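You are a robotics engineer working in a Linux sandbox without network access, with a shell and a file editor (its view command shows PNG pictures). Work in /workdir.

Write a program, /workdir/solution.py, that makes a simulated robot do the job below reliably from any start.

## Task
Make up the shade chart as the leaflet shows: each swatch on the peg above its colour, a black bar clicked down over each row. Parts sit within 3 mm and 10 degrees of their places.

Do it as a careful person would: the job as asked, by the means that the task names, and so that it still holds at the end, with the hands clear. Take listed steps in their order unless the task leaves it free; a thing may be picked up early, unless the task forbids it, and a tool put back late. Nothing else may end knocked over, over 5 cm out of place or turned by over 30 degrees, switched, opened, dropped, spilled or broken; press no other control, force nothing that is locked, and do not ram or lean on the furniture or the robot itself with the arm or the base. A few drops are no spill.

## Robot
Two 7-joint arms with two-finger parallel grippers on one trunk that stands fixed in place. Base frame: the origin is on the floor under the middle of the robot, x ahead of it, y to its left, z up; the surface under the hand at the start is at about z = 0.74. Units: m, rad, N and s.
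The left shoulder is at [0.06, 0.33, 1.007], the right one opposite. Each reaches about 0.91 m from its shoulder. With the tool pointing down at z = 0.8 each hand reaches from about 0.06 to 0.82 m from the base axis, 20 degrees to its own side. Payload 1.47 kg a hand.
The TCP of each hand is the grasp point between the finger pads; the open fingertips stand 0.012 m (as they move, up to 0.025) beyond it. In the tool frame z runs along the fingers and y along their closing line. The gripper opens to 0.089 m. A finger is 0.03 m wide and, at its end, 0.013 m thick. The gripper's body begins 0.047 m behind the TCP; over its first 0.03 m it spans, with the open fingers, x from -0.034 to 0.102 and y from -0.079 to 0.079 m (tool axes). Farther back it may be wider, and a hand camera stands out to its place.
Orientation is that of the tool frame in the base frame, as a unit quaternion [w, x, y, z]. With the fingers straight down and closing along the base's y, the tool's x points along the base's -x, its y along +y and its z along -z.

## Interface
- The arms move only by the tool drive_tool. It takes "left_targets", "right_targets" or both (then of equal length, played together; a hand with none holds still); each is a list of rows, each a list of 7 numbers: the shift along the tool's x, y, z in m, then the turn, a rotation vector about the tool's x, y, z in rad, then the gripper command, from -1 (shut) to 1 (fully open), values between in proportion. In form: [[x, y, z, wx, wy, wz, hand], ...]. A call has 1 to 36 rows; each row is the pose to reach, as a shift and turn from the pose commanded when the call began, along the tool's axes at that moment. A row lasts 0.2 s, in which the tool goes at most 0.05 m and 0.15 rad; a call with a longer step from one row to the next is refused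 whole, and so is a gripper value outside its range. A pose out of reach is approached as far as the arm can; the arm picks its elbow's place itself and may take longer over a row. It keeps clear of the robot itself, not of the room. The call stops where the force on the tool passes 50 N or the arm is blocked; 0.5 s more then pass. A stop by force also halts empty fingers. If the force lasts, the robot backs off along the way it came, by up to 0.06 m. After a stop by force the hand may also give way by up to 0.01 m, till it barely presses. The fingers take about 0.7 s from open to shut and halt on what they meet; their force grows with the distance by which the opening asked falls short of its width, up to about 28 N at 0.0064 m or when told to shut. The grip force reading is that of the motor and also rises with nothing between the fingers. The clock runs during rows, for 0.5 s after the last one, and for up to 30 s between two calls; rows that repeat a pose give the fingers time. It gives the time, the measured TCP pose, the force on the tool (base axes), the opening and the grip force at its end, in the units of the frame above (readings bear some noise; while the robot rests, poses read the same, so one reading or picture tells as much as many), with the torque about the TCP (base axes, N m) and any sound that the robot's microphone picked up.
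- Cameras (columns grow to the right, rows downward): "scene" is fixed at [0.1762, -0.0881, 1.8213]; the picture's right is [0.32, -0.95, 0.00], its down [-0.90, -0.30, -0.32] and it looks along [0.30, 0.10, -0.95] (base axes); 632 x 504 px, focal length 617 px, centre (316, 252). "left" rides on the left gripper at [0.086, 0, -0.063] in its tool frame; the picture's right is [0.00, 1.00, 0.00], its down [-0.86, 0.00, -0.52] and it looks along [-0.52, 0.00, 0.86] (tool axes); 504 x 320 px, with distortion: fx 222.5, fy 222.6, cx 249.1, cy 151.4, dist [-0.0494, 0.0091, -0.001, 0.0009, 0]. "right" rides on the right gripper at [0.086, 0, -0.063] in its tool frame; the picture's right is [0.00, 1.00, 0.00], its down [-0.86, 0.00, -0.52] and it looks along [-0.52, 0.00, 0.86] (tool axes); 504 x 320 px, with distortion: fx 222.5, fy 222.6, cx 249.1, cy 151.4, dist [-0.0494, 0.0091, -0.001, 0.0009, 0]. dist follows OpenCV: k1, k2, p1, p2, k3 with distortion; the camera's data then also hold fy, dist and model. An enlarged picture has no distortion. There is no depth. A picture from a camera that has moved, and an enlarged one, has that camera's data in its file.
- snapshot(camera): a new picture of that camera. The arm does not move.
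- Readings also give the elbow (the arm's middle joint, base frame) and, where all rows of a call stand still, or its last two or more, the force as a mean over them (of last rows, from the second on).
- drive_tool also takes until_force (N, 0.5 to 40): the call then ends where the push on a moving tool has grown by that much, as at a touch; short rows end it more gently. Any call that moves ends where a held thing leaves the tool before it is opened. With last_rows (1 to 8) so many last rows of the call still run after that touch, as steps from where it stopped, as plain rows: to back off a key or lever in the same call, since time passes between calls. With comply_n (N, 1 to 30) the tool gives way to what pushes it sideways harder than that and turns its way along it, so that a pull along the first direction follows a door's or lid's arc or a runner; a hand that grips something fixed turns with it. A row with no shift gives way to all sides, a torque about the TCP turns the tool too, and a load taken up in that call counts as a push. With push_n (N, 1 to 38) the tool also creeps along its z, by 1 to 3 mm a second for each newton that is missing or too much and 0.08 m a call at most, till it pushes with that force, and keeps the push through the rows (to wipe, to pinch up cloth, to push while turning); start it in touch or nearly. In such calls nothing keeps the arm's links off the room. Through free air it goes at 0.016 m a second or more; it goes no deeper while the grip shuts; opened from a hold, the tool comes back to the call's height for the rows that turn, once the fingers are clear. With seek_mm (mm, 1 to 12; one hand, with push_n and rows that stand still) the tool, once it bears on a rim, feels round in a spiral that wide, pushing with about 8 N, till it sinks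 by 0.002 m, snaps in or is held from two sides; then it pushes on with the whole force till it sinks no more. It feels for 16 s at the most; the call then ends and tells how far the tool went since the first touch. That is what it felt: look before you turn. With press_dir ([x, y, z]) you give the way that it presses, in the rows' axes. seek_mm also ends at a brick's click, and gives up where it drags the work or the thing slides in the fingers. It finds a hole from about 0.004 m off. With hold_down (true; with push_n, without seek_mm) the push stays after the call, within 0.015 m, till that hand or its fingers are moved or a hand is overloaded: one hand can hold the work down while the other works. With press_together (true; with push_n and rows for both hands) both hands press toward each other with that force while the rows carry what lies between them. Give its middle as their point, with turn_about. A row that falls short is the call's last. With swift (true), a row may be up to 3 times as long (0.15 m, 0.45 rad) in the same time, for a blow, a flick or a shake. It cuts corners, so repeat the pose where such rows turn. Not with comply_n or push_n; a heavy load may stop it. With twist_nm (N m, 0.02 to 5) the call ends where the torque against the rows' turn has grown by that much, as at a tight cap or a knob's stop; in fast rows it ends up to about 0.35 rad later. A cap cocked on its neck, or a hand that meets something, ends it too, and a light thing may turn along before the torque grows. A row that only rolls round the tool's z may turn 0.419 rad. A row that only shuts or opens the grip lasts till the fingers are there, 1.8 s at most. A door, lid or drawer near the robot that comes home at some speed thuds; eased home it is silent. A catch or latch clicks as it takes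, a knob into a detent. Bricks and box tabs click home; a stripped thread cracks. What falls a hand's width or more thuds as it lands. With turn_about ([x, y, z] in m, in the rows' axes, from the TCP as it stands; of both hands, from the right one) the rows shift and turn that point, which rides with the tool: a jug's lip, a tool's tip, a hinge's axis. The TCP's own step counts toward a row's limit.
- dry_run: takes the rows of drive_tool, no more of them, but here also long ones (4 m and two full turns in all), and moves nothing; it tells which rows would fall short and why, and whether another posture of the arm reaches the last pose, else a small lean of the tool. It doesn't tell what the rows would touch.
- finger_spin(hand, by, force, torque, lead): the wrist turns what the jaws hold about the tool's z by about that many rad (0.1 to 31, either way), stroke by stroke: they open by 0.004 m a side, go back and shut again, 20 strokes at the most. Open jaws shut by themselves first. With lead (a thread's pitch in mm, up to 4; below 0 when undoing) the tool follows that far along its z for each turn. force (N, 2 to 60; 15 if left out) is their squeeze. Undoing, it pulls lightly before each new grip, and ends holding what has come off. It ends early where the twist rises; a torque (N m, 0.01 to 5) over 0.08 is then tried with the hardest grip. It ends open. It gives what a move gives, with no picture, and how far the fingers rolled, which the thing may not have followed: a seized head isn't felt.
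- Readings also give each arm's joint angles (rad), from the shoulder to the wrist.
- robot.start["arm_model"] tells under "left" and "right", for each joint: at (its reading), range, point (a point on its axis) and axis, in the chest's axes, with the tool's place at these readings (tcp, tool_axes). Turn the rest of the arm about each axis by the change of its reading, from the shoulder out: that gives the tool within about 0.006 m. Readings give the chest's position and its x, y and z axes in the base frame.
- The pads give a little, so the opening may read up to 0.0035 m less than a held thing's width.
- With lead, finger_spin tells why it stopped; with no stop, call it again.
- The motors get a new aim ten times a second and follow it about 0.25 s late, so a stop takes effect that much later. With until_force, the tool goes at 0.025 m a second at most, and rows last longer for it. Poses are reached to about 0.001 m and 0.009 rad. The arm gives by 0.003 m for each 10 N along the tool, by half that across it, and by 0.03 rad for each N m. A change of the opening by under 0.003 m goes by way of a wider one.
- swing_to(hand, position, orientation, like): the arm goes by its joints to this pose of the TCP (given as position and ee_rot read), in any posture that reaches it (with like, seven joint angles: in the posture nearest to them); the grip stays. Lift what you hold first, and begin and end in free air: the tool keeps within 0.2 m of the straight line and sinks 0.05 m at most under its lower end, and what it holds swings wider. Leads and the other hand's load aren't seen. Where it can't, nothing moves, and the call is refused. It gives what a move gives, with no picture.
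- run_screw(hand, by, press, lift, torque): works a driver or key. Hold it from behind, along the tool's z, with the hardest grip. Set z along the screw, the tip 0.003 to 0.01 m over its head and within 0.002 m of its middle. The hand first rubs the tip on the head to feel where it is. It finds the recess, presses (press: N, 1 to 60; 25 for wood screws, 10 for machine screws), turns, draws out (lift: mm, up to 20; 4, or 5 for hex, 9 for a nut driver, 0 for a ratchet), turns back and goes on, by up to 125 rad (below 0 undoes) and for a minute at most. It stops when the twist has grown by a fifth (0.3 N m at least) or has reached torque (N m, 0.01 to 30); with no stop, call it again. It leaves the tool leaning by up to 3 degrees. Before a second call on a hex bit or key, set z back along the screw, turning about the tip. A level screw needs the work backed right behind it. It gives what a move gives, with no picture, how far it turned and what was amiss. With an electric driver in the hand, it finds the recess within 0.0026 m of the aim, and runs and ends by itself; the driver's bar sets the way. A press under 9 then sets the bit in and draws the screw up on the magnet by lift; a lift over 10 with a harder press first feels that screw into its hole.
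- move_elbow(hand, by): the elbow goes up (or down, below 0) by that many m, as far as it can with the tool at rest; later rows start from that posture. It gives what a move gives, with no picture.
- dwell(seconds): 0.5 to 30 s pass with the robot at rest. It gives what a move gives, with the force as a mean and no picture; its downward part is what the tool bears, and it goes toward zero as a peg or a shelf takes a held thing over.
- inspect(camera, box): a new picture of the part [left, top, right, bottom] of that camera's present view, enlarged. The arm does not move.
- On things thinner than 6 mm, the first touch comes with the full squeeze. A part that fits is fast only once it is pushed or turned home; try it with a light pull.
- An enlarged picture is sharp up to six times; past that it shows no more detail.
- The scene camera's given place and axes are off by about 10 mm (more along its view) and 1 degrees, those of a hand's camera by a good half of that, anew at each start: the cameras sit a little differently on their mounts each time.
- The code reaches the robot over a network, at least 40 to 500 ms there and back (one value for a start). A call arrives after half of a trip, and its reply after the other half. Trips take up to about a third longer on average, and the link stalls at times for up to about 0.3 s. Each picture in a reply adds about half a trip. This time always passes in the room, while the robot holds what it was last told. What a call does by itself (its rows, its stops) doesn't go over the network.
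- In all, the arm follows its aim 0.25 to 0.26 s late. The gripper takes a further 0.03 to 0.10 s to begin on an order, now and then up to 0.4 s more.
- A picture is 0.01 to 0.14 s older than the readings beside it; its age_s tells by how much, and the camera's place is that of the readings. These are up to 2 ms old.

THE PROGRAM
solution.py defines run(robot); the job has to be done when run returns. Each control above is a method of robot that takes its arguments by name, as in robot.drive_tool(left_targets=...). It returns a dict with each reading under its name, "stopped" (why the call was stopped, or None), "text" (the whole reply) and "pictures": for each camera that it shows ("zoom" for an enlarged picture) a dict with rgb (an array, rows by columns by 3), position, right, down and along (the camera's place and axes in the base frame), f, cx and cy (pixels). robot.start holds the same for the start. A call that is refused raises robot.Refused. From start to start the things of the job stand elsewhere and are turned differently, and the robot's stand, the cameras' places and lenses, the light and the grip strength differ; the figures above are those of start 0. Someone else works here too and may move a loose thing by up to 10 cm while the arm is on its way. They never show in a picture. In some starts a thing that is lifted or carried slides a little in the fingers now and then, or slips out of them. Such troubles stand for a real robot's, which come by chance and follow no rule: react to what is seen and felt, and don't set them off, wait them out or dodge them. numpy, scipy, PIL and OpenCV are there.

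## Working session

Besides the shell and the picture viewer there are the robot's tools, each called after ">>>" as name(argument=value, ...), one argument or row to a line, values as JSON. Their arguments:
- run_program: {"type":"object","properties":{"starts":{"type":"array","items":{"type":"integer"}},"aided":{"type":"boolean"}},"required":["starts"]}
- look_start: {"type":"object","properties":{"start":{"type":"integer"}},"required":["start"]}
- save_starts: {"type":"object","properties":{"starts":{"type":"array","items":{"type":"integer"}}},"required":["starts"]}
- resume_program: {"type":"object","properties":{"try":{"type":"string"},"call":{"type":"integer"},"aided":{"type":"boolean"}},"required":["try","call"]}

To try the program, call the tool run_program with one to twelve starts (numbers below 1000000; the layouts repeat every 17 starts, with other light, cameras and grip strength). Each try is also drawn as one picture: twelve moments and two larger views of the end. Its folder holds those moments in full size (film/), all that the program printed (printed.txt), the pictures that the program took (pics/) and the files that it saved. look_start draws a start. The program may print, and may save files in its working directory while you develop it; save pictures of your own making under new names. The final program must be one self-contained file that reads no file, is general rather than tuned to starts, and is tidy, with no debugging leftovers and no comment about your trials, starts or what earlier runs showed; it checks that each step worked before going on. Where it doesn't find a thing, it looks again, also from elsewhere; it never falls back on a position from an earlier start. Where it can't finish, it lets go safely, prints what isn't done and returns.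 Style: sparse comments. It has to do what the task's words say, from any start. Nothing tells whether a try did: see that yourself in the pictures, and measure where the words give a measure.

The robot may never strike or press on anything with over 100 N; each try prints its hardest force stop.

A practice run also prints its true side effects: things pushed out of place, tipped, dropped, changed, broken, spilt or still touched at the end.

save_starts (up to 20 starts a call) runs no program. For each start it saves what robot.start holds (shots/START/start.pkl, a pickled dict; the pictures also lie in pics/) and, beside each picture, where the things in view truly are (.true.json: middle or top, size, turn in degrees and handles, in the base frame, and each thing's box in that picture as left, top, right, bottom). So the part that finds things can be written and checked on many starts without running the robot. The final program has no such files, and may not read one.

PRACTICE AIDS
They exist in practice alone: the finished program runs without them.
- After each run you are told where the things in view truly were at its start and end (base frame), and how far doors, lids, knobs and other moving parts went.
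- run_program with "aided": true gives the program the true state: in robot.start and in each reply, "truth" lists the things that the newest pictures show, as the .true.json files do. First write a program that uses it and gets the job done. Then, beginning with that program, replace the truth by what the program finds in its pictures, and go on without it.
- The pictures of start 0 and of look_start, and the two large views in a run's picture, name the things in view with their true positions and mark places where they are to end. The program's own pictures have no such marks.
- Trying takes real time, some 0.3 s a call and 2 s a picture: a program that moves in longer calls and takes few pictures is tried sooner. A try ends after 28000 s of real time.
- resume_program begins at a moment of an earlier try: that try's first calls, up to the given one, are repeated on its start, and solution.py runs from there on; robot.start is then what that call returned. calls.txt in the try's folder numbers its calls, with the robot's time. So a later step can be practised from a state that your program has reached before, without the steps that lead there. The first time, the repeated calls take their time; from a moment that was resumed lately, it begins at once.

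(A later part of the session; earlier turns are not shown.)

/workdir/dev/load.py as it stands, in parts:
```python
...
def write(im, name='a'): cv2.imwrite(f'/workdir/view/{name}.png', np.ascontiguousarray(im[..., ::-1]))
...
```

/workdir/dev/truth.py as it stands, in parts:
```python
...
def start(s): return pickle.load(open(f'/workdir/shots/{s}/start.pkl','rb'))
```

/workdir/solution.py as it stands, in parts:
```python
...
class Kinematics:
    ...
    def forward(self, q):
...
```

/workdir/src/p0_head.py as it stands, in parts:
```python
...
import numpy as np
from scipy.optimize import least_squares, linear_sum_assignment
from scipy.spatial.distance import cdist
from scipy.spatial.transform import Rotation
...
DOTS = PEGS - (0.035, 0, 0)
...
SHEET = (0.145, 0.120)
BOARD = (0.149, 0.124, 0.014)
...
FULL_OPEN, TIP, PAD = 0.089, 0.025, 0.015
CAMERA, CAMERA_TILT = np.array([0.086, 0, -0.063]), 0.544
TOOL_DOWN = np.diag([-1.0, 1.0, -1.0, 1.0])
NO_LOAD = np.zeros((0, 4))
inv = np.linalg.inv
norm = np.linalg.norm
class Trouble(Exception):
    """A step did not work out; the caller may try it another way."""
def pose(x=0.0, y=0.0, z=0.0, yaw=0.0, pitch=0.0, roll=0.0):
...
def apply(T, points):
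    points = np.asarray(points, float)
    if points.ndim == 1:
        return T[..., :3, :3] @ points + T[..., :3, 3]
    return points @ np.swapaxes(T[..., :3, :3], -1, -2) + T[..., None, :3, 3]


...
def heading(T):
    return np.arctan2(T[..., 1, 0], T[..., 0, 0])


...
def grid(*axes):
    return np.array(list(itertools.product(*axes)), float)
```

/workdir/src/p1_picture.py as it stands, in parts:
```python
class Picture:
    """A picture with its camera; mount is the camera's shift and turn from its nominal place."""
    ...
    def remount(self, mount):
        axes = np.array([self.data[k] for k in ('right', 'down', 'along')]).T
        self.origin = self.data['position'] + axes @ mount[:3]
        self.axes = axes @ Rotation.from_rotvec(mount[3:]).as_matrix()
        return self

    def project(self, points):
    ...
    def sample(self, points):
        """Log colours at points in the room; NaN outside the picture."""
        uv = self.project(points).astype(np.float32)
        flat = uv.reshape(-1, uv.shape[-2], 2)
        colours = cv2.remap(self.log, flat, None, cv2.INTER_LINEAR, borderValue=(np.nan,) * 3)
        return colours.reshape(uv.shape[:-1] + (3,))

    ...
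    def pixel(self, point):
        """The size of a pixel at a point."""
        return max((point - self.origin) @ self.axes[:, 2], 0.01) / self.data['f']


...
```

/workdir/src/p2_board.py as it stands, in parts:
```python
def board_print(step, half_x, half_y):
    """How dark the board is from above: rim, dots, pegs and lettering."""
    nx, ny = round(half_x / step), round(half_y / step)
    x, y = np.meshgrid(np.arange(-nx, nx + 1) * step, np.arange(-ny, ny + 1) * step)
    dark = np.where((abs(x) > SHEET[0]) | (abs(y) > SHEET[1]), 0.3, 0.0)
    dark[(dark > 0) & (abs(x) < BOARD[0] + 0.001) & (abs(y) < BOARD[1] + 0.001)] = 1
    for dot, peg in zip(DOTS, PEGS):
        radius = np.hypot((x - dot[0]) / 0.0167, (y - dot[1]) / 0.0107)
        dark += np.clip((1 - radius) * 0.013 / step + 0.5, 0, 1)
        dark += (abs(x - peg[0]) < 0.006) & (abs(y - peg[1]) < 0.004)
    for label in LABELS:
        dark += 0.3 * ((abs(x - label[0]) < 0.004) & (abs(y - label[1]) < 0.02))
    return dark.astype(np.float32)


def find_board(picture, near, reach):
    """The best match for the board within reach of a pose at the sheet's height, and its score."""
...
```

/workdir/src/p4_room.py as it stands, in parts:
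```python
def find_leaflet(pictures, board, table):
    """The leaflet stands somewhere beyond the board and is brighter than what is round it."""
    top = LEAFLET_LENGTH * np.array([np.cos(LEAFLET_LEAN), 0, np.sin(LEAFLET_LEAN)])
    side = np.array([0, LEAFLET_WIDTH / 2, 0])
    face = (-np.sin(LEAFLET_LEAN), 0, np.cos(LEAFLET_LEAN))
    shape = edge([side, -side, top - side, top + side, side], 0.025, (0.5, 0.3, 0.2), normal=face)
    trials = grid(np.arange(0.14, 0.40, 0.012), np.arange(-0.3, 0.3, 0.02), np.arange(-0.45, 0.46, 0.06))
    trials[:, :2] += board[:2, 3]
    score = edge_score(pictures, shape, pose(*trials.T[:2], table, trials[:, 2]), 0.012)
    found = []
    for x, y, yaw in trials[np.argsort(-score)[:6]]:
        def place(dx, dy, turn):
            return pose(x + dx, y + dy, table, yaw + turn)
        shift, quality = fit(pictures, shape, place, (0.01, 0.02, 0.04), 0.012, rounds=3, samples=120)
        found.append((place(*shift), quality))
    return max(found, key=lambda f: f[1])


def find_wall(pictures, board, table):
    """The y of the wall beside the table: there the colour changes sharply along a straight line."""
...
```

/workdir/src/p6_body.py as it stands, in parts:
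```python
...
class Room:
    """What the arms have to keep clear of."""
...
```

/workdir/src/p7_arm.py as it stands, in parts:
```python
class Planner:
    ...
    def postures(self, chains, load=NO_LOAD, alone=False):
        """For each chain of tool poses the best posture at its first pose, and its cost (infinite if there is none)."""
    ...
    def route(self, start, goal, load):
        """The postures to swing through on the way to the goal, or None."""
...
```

```bash
cd /workdir/src; cat > p3_fit.py <<'EOF'
def edge(corners, spacing, tint=ANY, weight=1.0, normal=(0, 0, 1)):
    """Samples along a polyline that runs anticlockwise round a face: place, outward direction, tint and weight.

    The tint is the direction in colour in which the face differs from what is beside it.
    """
    rows = []
    for a, b in itertools.pairwise(np.array(corners, float)):
        out = np.cross(b - a, normal)
        n = max(1, round(norm(out) / spacing))
        rows += [[*(a + (b - a) * (k + 0.5) / n), *out / norm(out), *tint, weight * norm(out) / n] for k in range(n)]
    return np.array(rows)


def rectangle(half_x, half_y, z):
    return [(half_x, -half_y, z), (half_x, half_y, z), (-half_x, half_y, z), (-half_x, -half_y, z), (half_x, -half_y, z)]


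def silhouette(points, eye, spacing, tint=ANY, weight=1.0):
    """Samples along the outline of a convex body as seen from eye."""
    view = eye - points.mean(0)
    view /= norm(view)
    right = np.cross((0.6, 0.8, 0), view)
    rays = points - eye
    hull = ConvexHull(np.c_[rays @ right, rays @ np.cross(view, right)] / -(rays @ view)[:, None]).vertices
    return edge(points[[*hull, hull[0]]], spacing, tint, weight, view)


def contrast(step, shape):
    tint = shape[:, 6:9]
    return np.where(tint.any(1), (step * tint).sum(-1), norm(step, axis=-1) / 1.7)


def edge_score(picture, shape, poses, gap=0.0):
    """For each pose, how clearly the picture shows the shape's edges there (up to 1)."""
    across = shape[:, 3:6] * max(gap, 1.1 * picture.pixel(np.reshape(poses, (-1, 4, 4))[0, :3, 3]))
    step = picture.sample(apply(poses, shape[:, :3] - across)) - picture.sample(apply(poses, shape[:, :3] + across))
    strength = np.nan_to_num(contrast(step, shape))
    return strength / (abs(strength) + 0.15) @ shape[:, 9] / shape[:, 9].sum()


def search(pictures, model, place, spread, gap, rounds=6, samples=200):
    """The arguments of place(), within about spread of zero, that lay the model best on the pictures' edges."""
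    random = np.random.default_rng(0)
    spread = np.array(spread, float)
    best, scatter = np.zeros(len(spread)), np.diag(spread ** 2)
    for k in range(rounds):
        trials = np.vstack([best, random.multivariate_normal(best, scatter, samples * (1 if k else 4))])
        poses = place(*trials.T)
        score = np.mean([edge_score(p, model(apply(inv(poses[0]), p.origin)), poses, gap * 0.7 ** k) for p in pictures], 0)
        top = trials[np.argsort(0.002 * ((trials / spread) ** 2).sum(1) - score)[:samples // 12]]
        best = top[0]
        scatter = (top - best).T @ (top - best) / len(top) + np.diag((0.15 * 0.7 ** k * spread) ** 2)
    return best, score.max()


class Sighting:
    """The pixels at which a picture shows the edges of a model that lies near a pose."""

    def __init__(self, picture, model, T, reach):
        shape = model(apply(inv(T), picture.origin))
        offsets = np.linspace(-1.5, 1.5, 37)[:, None, None] * max(reach, 3 * picture.pixel(T[:3, 3]))
        points = apply(T, shape[:, :3] + offsets * shape[:, 3:6])
        colours = picture.sample(points)
        seen = np.isfinite(colours).all((0, 2))
        self.picture, self.expected = picture, shape[seen, 9].sum()
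        self.coverage = self.expected / shape[:, 9].sum()
        colours = np.exp(np.nan_to_num(colours))
        slope = contrast(-gaussian_filter1d(colours / colours.mean(0), 2.5, axis=0, order=1), shape)
        best = 6 + slope[6:-6].argmax(0)
        index = np.arange(len(shape))
        before, peak, after = (slope[best + k, index] for k in (-1, 0, 1))
        found = seen & (peak > 0.006) & (peak > before) & (peak > after)
        shift = (before - after)[found] / (2 * (before - 2 * peak + after)[found])
        near, far = (picture.project(points[best + k, index])[found] for k in (0, 1))
        self.pixels = near + shift[:, None] * (far - near)
        self.points = shape[found, :3]
        along = picture.project(apply(T, self.points + 1e-4 * np.cross(shape[found, 3:6], apply(inv(T), picture.origin) - self.points)))
        along -= picture.project(apply(T, self.points))
        self.normals = along[:, ::-1] * (1, -1) / norm(along, axis=1)[:, None]
        self.weights = shape[found, 9]

    def misses(self, T):
        """How far the model at a pose is from each edge, in units of the blur and the model's own error."""
        unit = 0.35 + 0.00015 / self.picture.pixel(T[:3, 3])
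        return ((self.picture.project(apply(T, self.points)) - self.pixels) * self.normals).sum(1) / unit

    def agreement(self, T):
        return self.weights @ (abs(self.misses(T)) < 2) / max(self.expected, 1e-6)


def adjust(misses, start, spread):
    """Robust least squares, with a weak pull toward zero."""
    spread = np.array(spread, float)
    return spread * least_squares(lambda x: np.r_[misses(x * spread), 0.5 * x], start / spread, loss='cauchy', max_nfev=30).x


def fit(pictures, model, place, spread, gap):
    """The pose, of those that place() gives, at which the pictures show the model, and the share of its edges found."""
    x, _ = search(pictures, model, place, spread, gap)
    for reach in (0.0012, 0.0006):
        sightings = [Sighting(picture, model, place(*x), reach) for picture in pictures]
        x = adjust(lambda x: np.concatenate([s.misses(place(*x)) for s in sightings]), x, spread)
    T = place(*x)
    return T, sum(s.agreement(T) * s.coverage for s in sightings) / max(sum(s.coverage for s in sightings), 0.3)


def lying(T):
    """The poses of a thing that is shifted and turned on its level."""
    return lambda x, y, yaw: T @ pose(x, y, 0, yaw)


def loose(T):
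    return lambda *shift: T @ pose(*shift)
EOF
cat >> p2_board.py <<'EOF'
def board_model(covered=()):
    """The board's edges: the sheet, and the dots that no tuft covers."""
    turn = np.linspace(0, 2 * np.pi, 21)
    ring = np.c_[DOT[0] * np.cos(turn), DOT[1] * np.sin(turn), 0 * turn]
    dots = [edge(dot + ring, 0.005, DARKER) for k, dot in enumerate(DOTS) if k not in covered]
    shape = np.vstack([edge(rectangle(*SHEET, 0), 0.005, LIGHTER), *dots])
    return lambda eye: shape


EOF
python - <<'EOF'
import re
s=open('p0_head.py').read()
s=s.replace("from scipy.optimize","from scipy.ndimage import gaussian_filter1d\nfrom scipy.optimize").replace("from scipy.spatial.distance","from scipy.spatial import ConvexHull\nfrom scipy.spatial.distance")
s=s.replace("SHEET = ","DOT = (0.0167, 0.0107)\nSHEET = ")
s=s.replace("\ninv = ","ANY, LIGHTER, DARKER = (0, 0, 0), (1 / 3,) * 3, (-1 / 3,) * 3\n\ninv = ")
open('p0_head.py','w').write(s)
s=open('p2_board.py').read()
s=s.replace("/ 0.0167","/ DOT[0]").replace("/ 0.0107","/ DOT[1]")
open('p2_board.py','w').write(s)
s=open('p4_room.py').read()
s=s.replace("score = edge_score(pictures, shape, pose(*trials.T[:2], table, trials[:, 2]), 0.012)","score = sum(edge_score(p, shape, pose(*trials.T[:2], table, trials[:, 2]), 0.012) for p in pictures)")
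s=s.replace("""        def place(dx, dy, turn):
            return pose(x + dx, y + dy, table, yaw + turn)
        shift, quality = fit(pictures, shape, place, (0.01, 0.02, 0.04), 0.012, rounds=3, samples=120)
""","""        place = lying(pose(x, y, table, yaw))
        shift, quality = search(pictures, lambda eye: shape, place, (0.01, 0.02, 0.04), 0.012, rounds=3, samples=120)
""")
open('p4_room.py','w').write(s)
EOF
mv p7_arm.py p7_plan.py
cat > p8_arm.py <<'EOF'
class Arm(Planner):
    """One arm with its hand and camera."""

    def __init__(self, robot, side, room):
        super().__init__(robot.start, side, room)
        self.robot, self.side = robot, side
        self.read(robot.start)
        self.lens, self.lens_tool = Picture(robot.start['pictures'][side]), self.T
        self.mount, self.load, self.width = np.zeros(6), NO_LOAD, FULL_OPEN
        self.parked = False

    def read(self, reply):
        w, *xyz = reply[self.side + '_ee_rot']
        self.T = pose(*reply[self.side + '_position'])
        self.T[:3, :3] = Rotation.from_quat([*xyz, w]).as_matrix()
        self.q = np.array(reply[self.side + '_joint angles'])
        self.opening, self.force = reply[self.side + '_opening'], np.array(reply[self.side + '_contact_force'])

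    def command(self, control, **arguments):
        self.parked = False
        try:
            reply = control(**arguments)
        except self.robot.Refused as refusal:
            raise Trouble(f'the {self.side} arm was refused a move: {refusal}') from refusal
        self.read(reply)
        self.other.read(reply)
        return reply

    def slide(self, target, pace=0.03, **options):
        """A straight move of the tool."""
        step = inv(self.T) @ target
        row = np.r_[step[:3, 3], Rotation.from_matrix(step[:3, :3]).as_rotvec()]
        n = int(min(36, 1 + max(norm(row[:3]) / pace, norm(row[3:]) / 0.12)))
        rows = [[*(row * k / n).tolist(), 2 * self.width / FULL_OPEN - 1] for k in range(1, n + 1)]
        return self.command(self.robot.drive_tool, **{self.side + '_targets': rows}, **options)

    def grip(self, width):
        self.width = float(width)
        self.slide(self.T)

    def swing(self, q):
        target = self.linkage.forward(q[None])[0][0]
        *xyz, w = Rotation.from_matrix(target[:3, :3]).as_quat().tolist()
        reply = self.command(self.robot.swing_to, hand=self.side, position=target[:3, 3].tolist(),
                             orientation=[w, *xyz], like=q.tolist())
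        if reply['stopped']:
            raise Trouble(f'the {self.side} arm was stopped: {reply["stopped"]}')

    def travel(self, goal):
        """Swing to a posture, if need be by way of one high over the table; False if there is no way."""
        way = self.route(self.q, goal, self.load)
        if way is None:
            stops, cost = self.postures(self.lookouts(self.room.board[:3, 3] + (-0.08, 0.2 * self.linkage.outward, 0), 0.33)[0][:, None], self.load)
            for k in np.argsort(cost + abs(stops - (self.q + goal) / 2).max(1))[:3]:
                legs = self.route(self.q, stops[k], self.load), self.route(stops[k], goal, self.load)
                if np.isfinite(cost[k]) and all(legs):
                    way = legs[0] + legs[1]
                    break
        for q in way or []:
            self.swing(q)
        return way is not None

    def go(self, chains, penalty=0.0):
        """Go to the first pose of the best of these chains of poses, and tell which that is."""
        q, cost = self.postures(chains, self.load)
        cost += penalty + 0.06 * abs(q - self.q).max(1)
        for k in np.argsort(cost)[:5]:
            if np.isfinite(cost[k]) and self.travel(q[k]):
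                return k
        raise Trouble(f'the {self.side} arm finds no way to its goal')

    def park(self):
        if not self.parked:
            yaws = np.linspace(-np.pi, np.pi, 12, endpoint=False)
            place = (0.33, 0.30, 0.25) if self.side == 'left' else (0.36, -0.46, 0.24)
            self.go((pose(*place[:2], self.room.table + place[2], yaws) @ TOOL_DOWN)[:, None])
            self.parked = True

    def lookouts(self, point, distance):
        """Tool poses from which the camera faces a point, and how slanted each view is."""
        yaw, lean, aside = grid(np.linspace(-np.pi, np.pi, 12, endpoint=False), (-0.2, 0.1, 0.4, 0.7), (0.15, 0.4)).T
        T = pose(*point, yaw, lean) @ TOOL_DOWN
        sight = np.stack([-np.sin(CAMERA_TILT - aside), 0 * yaw, np.cos(CAMERA_TILT - aside)], -1)
        return T @ pose(*(-distance * sight - CAMERA).T), abs(CAMERA_TILT - aside - lean)

    def look(self, points=None):
        """A picture from the hand's camera, enlarged to these points of the room if any are given."""
        if points is None:
            return Picture(self.robot.snapshot(camera=self.side)['pictures'][self.side], self.mount)
        pixels = self.lens.remount(self.mount).project(apply(self.lens_tool @ inv(self.T), points))
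        size = np.array(self.lens.log.shape[1::-1])
        half = size / 2 * np.clip((np.ptp(pixels, axis=0) / size).max(), 0.2, 1)
        middle = np.clip((pixels.min(0) + pixels.max(0)) / 2, half, size - half)
        box = np.r_[middle - half, middle + half].round().astype(int).tolist()
        return Picture(self.robot.inspect(camera=self.side, box=box)['pictures']['zoom'], self.mount)
EOF
cat > p9_job.py <<'EOF'
class Job:
    def __init__(self, robot):
        pictures = [Picture(data) for data in robot.start['pictures'].values()]
        sheet = TABLE + BOARD[2]
        board, _ = max((find_board(p, pose(0.58, 0, sheet), 0.33) for p in pictures), key=lambda found: found[1])
        wall = min(find_wall(pictures, board, TABLE)[0], 0.5) - 0.02
        self.room = Room(TABLE, wall, board, find_leaflet(pictures, board, TABLE)[0] @ pose(-0.02))
        self.left, self.right = Arm(robot, 'left', self.room), Arm(robot, 'right', self.room)
        self.left.other, self.right.other = self.right, self.left

    def take_turn(self, arm):
        arm.other.park()
        return arm

    def view_board(self, arm, count):
        """Pictures of the board from directions as different as the arm can manage."""
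        pictures, taken = [], []
        for distance in (0.30, 0.22, 0.26, 0.2, 0.24)[:count]:
            poses, slant = arm.lookouts(self.room.board[:3, 3], distance)
            turns = Rotation.from_matrix(poses[:, :3, :3])
            novelty = np.min([(turns * r.inv()).magnitude() + 2 * norm(poses[:, :3, 2] - r.as_matrix()[:, 2], axis=1) for r in taken], 0) if taken else -slant
            taken.append(turns[arm.go(poses[:, None], -novelty)])
            pictures.append(arm.look())
        return pictures

    def calibrate(self, arm):
        """Work out how the hand's camera sits on its mount, and where the board is."""
        model = board_model()
        pictures = self.view_board(self.take_turn(arm), 5)
        seen = [find_board(picture, self.room.board, 0.15)[0] for picture in pictures]
        seen = [fit([p], model, loose(T), (0.003, 0.003, 0.006, 0.02, 0.008, 0.008), 0.003)[0] for p, T in zip(pictures, seen)]
        sightings = [Sighting(p, model, T, 0.002) for p, T in zip(pictures, seen)]
        level = pose(*seen[0][:2, 3], self.room.board[2, 3], heading(seen[0]))

        def misses(x):
            for picture in pictures:
                picture.remount(x[:6])
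            return np.concatenate([s.misses(level @ pose(*x[6:])) for s in sightings])

        spread = np.array([0.005] * 3 + [0.008] * 3 + [0.02, 0.02, 0.0005, 0.05])
        x = spread * least_squares(lambda x: np.r_[misses(x * spread), x], np.zeros(10), loss='soft_l1').x
        x = adjust(misses, x, spread)
        misses(x)
        arm.mount, self.room.board = x[:6], level @ pose(*x[6:])
        print('cal', arm.side, x, [round(s.agreement(self.room.board), 2) for s in sightings], self.room.board[:3, 3], heading(self.room.board))
        return pictures

    def scan(self, arm, centres, half):
        """Pictures of patches of the table."""
        pictures = []
        for centre in centres:
            poses, slant = arm.lookouts(centre, 0.28)
            try:
                arm.go(poses[:, None], slant)
            except Trouble:
                continue
            pictures.append(arm.look(centre + grid((-half, half), (-half, half), [0])))
        return pictures
EOF
sed -i 's/^WALL_GAP = .*/TABLE, WALL_GAP = 0.74, 0.025/' p0_head.py
cd ../dev; cat > harness.py <<'EOF'
import pickle, time as _time
np.set_printoptions(precision=4, suppress=True, linewidth=220)
LOG = []
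class Spy:
    def __init__(self, robot):
        self.r, self.start, self.Refused, self.last, self.n = robot, robot.start, robot.Refused, robot.start, 0
        self.truth = robot.start.get('truth'); self.job = None
    def __getattr__(self, name):
        def call(**kw):
            try:
                reply = getattr(self.r, name)(**kw)
            except self.Refused as e:
                print('   REFUSED', name, e); raise
            self.n += 1
            if reply.get('pictures'):
                import inspect as _i
                self.truth = reply.get('truth')
                side = kw['camera']; arm = getattr(self.job, side, None)
                LOG.append(dict(n=self.n, side=side, stack=[f.function for f in _i.stack(0)[2:6]], pic=list(reply['pictures'].values())[0], truth=self.truth,
                                T=getattr(arm, 'T', None), mount=getattr(arm, 'mount', None), opening=getattr(arm, 'opening', None), board=self.job.room.board, held=getattr(arm, 'held', None)))
            else:
                self.last = reply
                notes = [l[:150] for l in reply['text'].split('\n') if not l.startswith(('left_', 'right_', 'chest', 'time', 'stops so far', 'hardest')) and 'changed by as much' not in l]
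                if notes: print('   NOTE', self.n, name, notes)
                if name == 'swing_to':
                    dq = abs(np.array(reply[kw['hand'] + '_joint angles']) - kw['like'])
                    if dq.max() > 0.35: print('   POSTURE', self.n, np.round(kw['like'], 2), reply[kw['hand'] + '_joint angles'])
            return reply
        return call
def save(**extra):
    for l in LOG:
        l['pic'] = dict(l['pic'], rgb=cv2.imencode('.png', l['pic']['rgb'])[1])
    pickle.dump((LOG, extra), open('log.pkl', 'wb'))
EOF
cat > e6.py <<'EOF'
def run(robot):
    robot = Spy(robot); t0 = _time.process_time()
    job = robot.job = Job(robot); room = job.room
    try:
        print('rough', room.board[:3, 3], heading(room.board), 'wall', room.wall, 'leaflet', room.leaflet[:3, 3], heading(room.leaflet))
        P = job.calibrate(job.right)
        b = room.board[:3, 3] * (1, 1, 0) + (0, 0, room.table)
        job.scan(job.right, [b + (dx, -0.28, 0) for dx in (-0.06, 0.06)], 0.19)
        P += job.calibrate(job.left)
        room.leaflet, ql = find_leaflet(P, room.board, room.table); wall, qw = find_wall(P, room.board, room.table)
        print('fine wall', wall, qw, 'leaflet', room.leaflet[:3, 3], heading(room.leaflet), ql)
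        room.wall = min(wall, 0.6) - 0.005
        ys = np.linspace(b[1] + 0.21, room.wall - 0.13, 2)
        job.scan(job.left, [np.array([b[0] + dx, y, room.table]) for y, dxs in zip(ys, ((-0.06, 0.09, 0.24), (0.24, 0.09, -0.06))) for dx in dxs], 0.11)
        job.left.park()
    finally:
        print('time', robot.last['time'], 'cpu', _time.process_time() - t0, 'calls', robot.n)
        save(room=vars(room), mounts={a.side: a.mount for a in (job.left, job.right)})
EOF
cat > build.sh <<'EOF'
#!/bin/bash
cd /workdir; cat src/p*.py > /tmp/body.py
if [ -z "$1" ]; then cp /tmp/body.py solution.py; else cat /tmp/body.py dev/harness.py dev/$1.py > solution.py; fi
python -m py_compile solution.py && wc -l solution.py
EOF
chmod +x build.sh; for f in ../src/p*.py; do python - "$f" <<'EOF'
import sys; s=open(sys.argv[1]).read().rstrip('\n')+'\n\n\n'; open(sys.argv[1],'w').write(s)
EOF
done; ./build.sh e6
```

```text
712 solution.py
```

>>> run_program(
  starts=[0],
  aided=true,
)

```text
start 0: the program ran to its end; ended at 86 s after 41 calls; force stops 0; side effects: none; picture: runs/008_start0/film.png
truly, at the start (base frame, m): shade board middle [0.504, -0.091, 0.759], turned -93.0 degrees; black swatch middle [0.775, 0.28, 0.746], turned 105.0 degrees; brown swatch middle [0.484, 0.096, 0.746], turned -176.0 degrees; beige swatch middle [0.398, 0.277, 0.746], turned -148.0 degrees; white swatch middle [0.636, 0.126, 0.746], turned -50.0 degrees; red swatch middle [0.528, 0.229, 0.746], turned -104.0 degrees; orange swatch middle [0.411, 0.369, 0.746], turned -77.0 degrees; yellow swatch middle [0.522, 0.295, 0.746], turned 91.0 degrees; pink swatch middle [0.618, 0.419, 0.746], turned -61.0 degrees; purple swatch middle [0.624, 0.221, 0.746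], turned 88.0 degrees; blue swatch middle [0.637, 0.29, 0.746], turned -88.0 degrees; green swatch middle [0.746, 0.189, 0.746], turned -23.0 degrees; grey swatch middle [0.417, 0.095, 0.746], turned -34.0 degrees; clamp bar middle [0.488, -0.278, 0.754], turned 3.0 degrees; clamp bar middle [0.49, -0.32, 0.754], turned 3.0 degrees; clamp bar middle [0.481, -0.433, 0.75], turned -144.0 degrees
truly, at the end (base frame, m): shade board middle [0.504, -0.091, 0.759], turned -93.0 degrees; black swatch middle [0.775, 0.28, 0.746], turned 105.0 degrees; brown swatch middle [0.484, 0.096, 0.746], turned -176.0 degrees; beige swatch middle [0.398, 0.277, 0.746], turned -148.0 degrees; white swatch middle [0.636, 0.126, 0.746], turned -50.0 degrees; red swatch middle [0.528, 0.229, 0.746], turned -104.0 degrees; orange swatch middle [0.411, 0.369, 0.746], turned -77.0 degrees; yellow swatch middle [0.522, 0.295, 0.746], turned 91.0 degrees; pink swatch middle [0.618, 0.419, 0.746], turned -61.0 degrees; purple swatch middle [0.624, 0.221, 0.746], turned 88.0 degrees; blue swatch middle [0.637, 0.29, 0.746], turned -88.0 degrees; green swatch middle [0.746, 0.189, 0.746], turned -23.0 degrees; grey swatch middle [0.417, 0.095, 0.746], turned -34.0 degrees; clamp bar middle [0.488, -0.278, 0.754], turned 3.0 degrees; clamp bar middle [0.49, -0.32, 0.754], turned 3.0 degrees; clamp bar middle [0.481, -0.433, 0.75], turned -144.0 degrees
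rough [ 0.496 -0.102  0.754] -0.05235987755983043 wall 0.48 leaflet [ 0.6931 -0.1265  0.74  ] 0.06362435034326595
cal right [ 0.0067 -0.0003 -0.008  -0.001   0.0062  0.001   0.0085  0.0015 -0.0008 -0.0001] [np.float64(0.95), np.float64(0.89), np.float64(0.9), np.float64(0.94), np.float64(0.94)] [ 0.5032 -0.0909  0.7532] -0.05518489243965437
cal left [ 0.0005  0.0028  0.0044  0.0068 -0.0083 -0.0053  0.0024  0.0003  0.0006  0.0047] [np.float64(0.97), np.float64(0.92), np.float64(0.97), np.float64(0.96), np.float64(0.93)] [ 0.5037 -0.0922  0.7538] -0.052796114683227424
fine wall 0.5010000000000001 0.06712173 leaflet [ 0.7139 -0.1217  0.74  ] 0.06529907792544648 0.11050072186640876
time 86.1 cpu 28.406569577 calls 41
```

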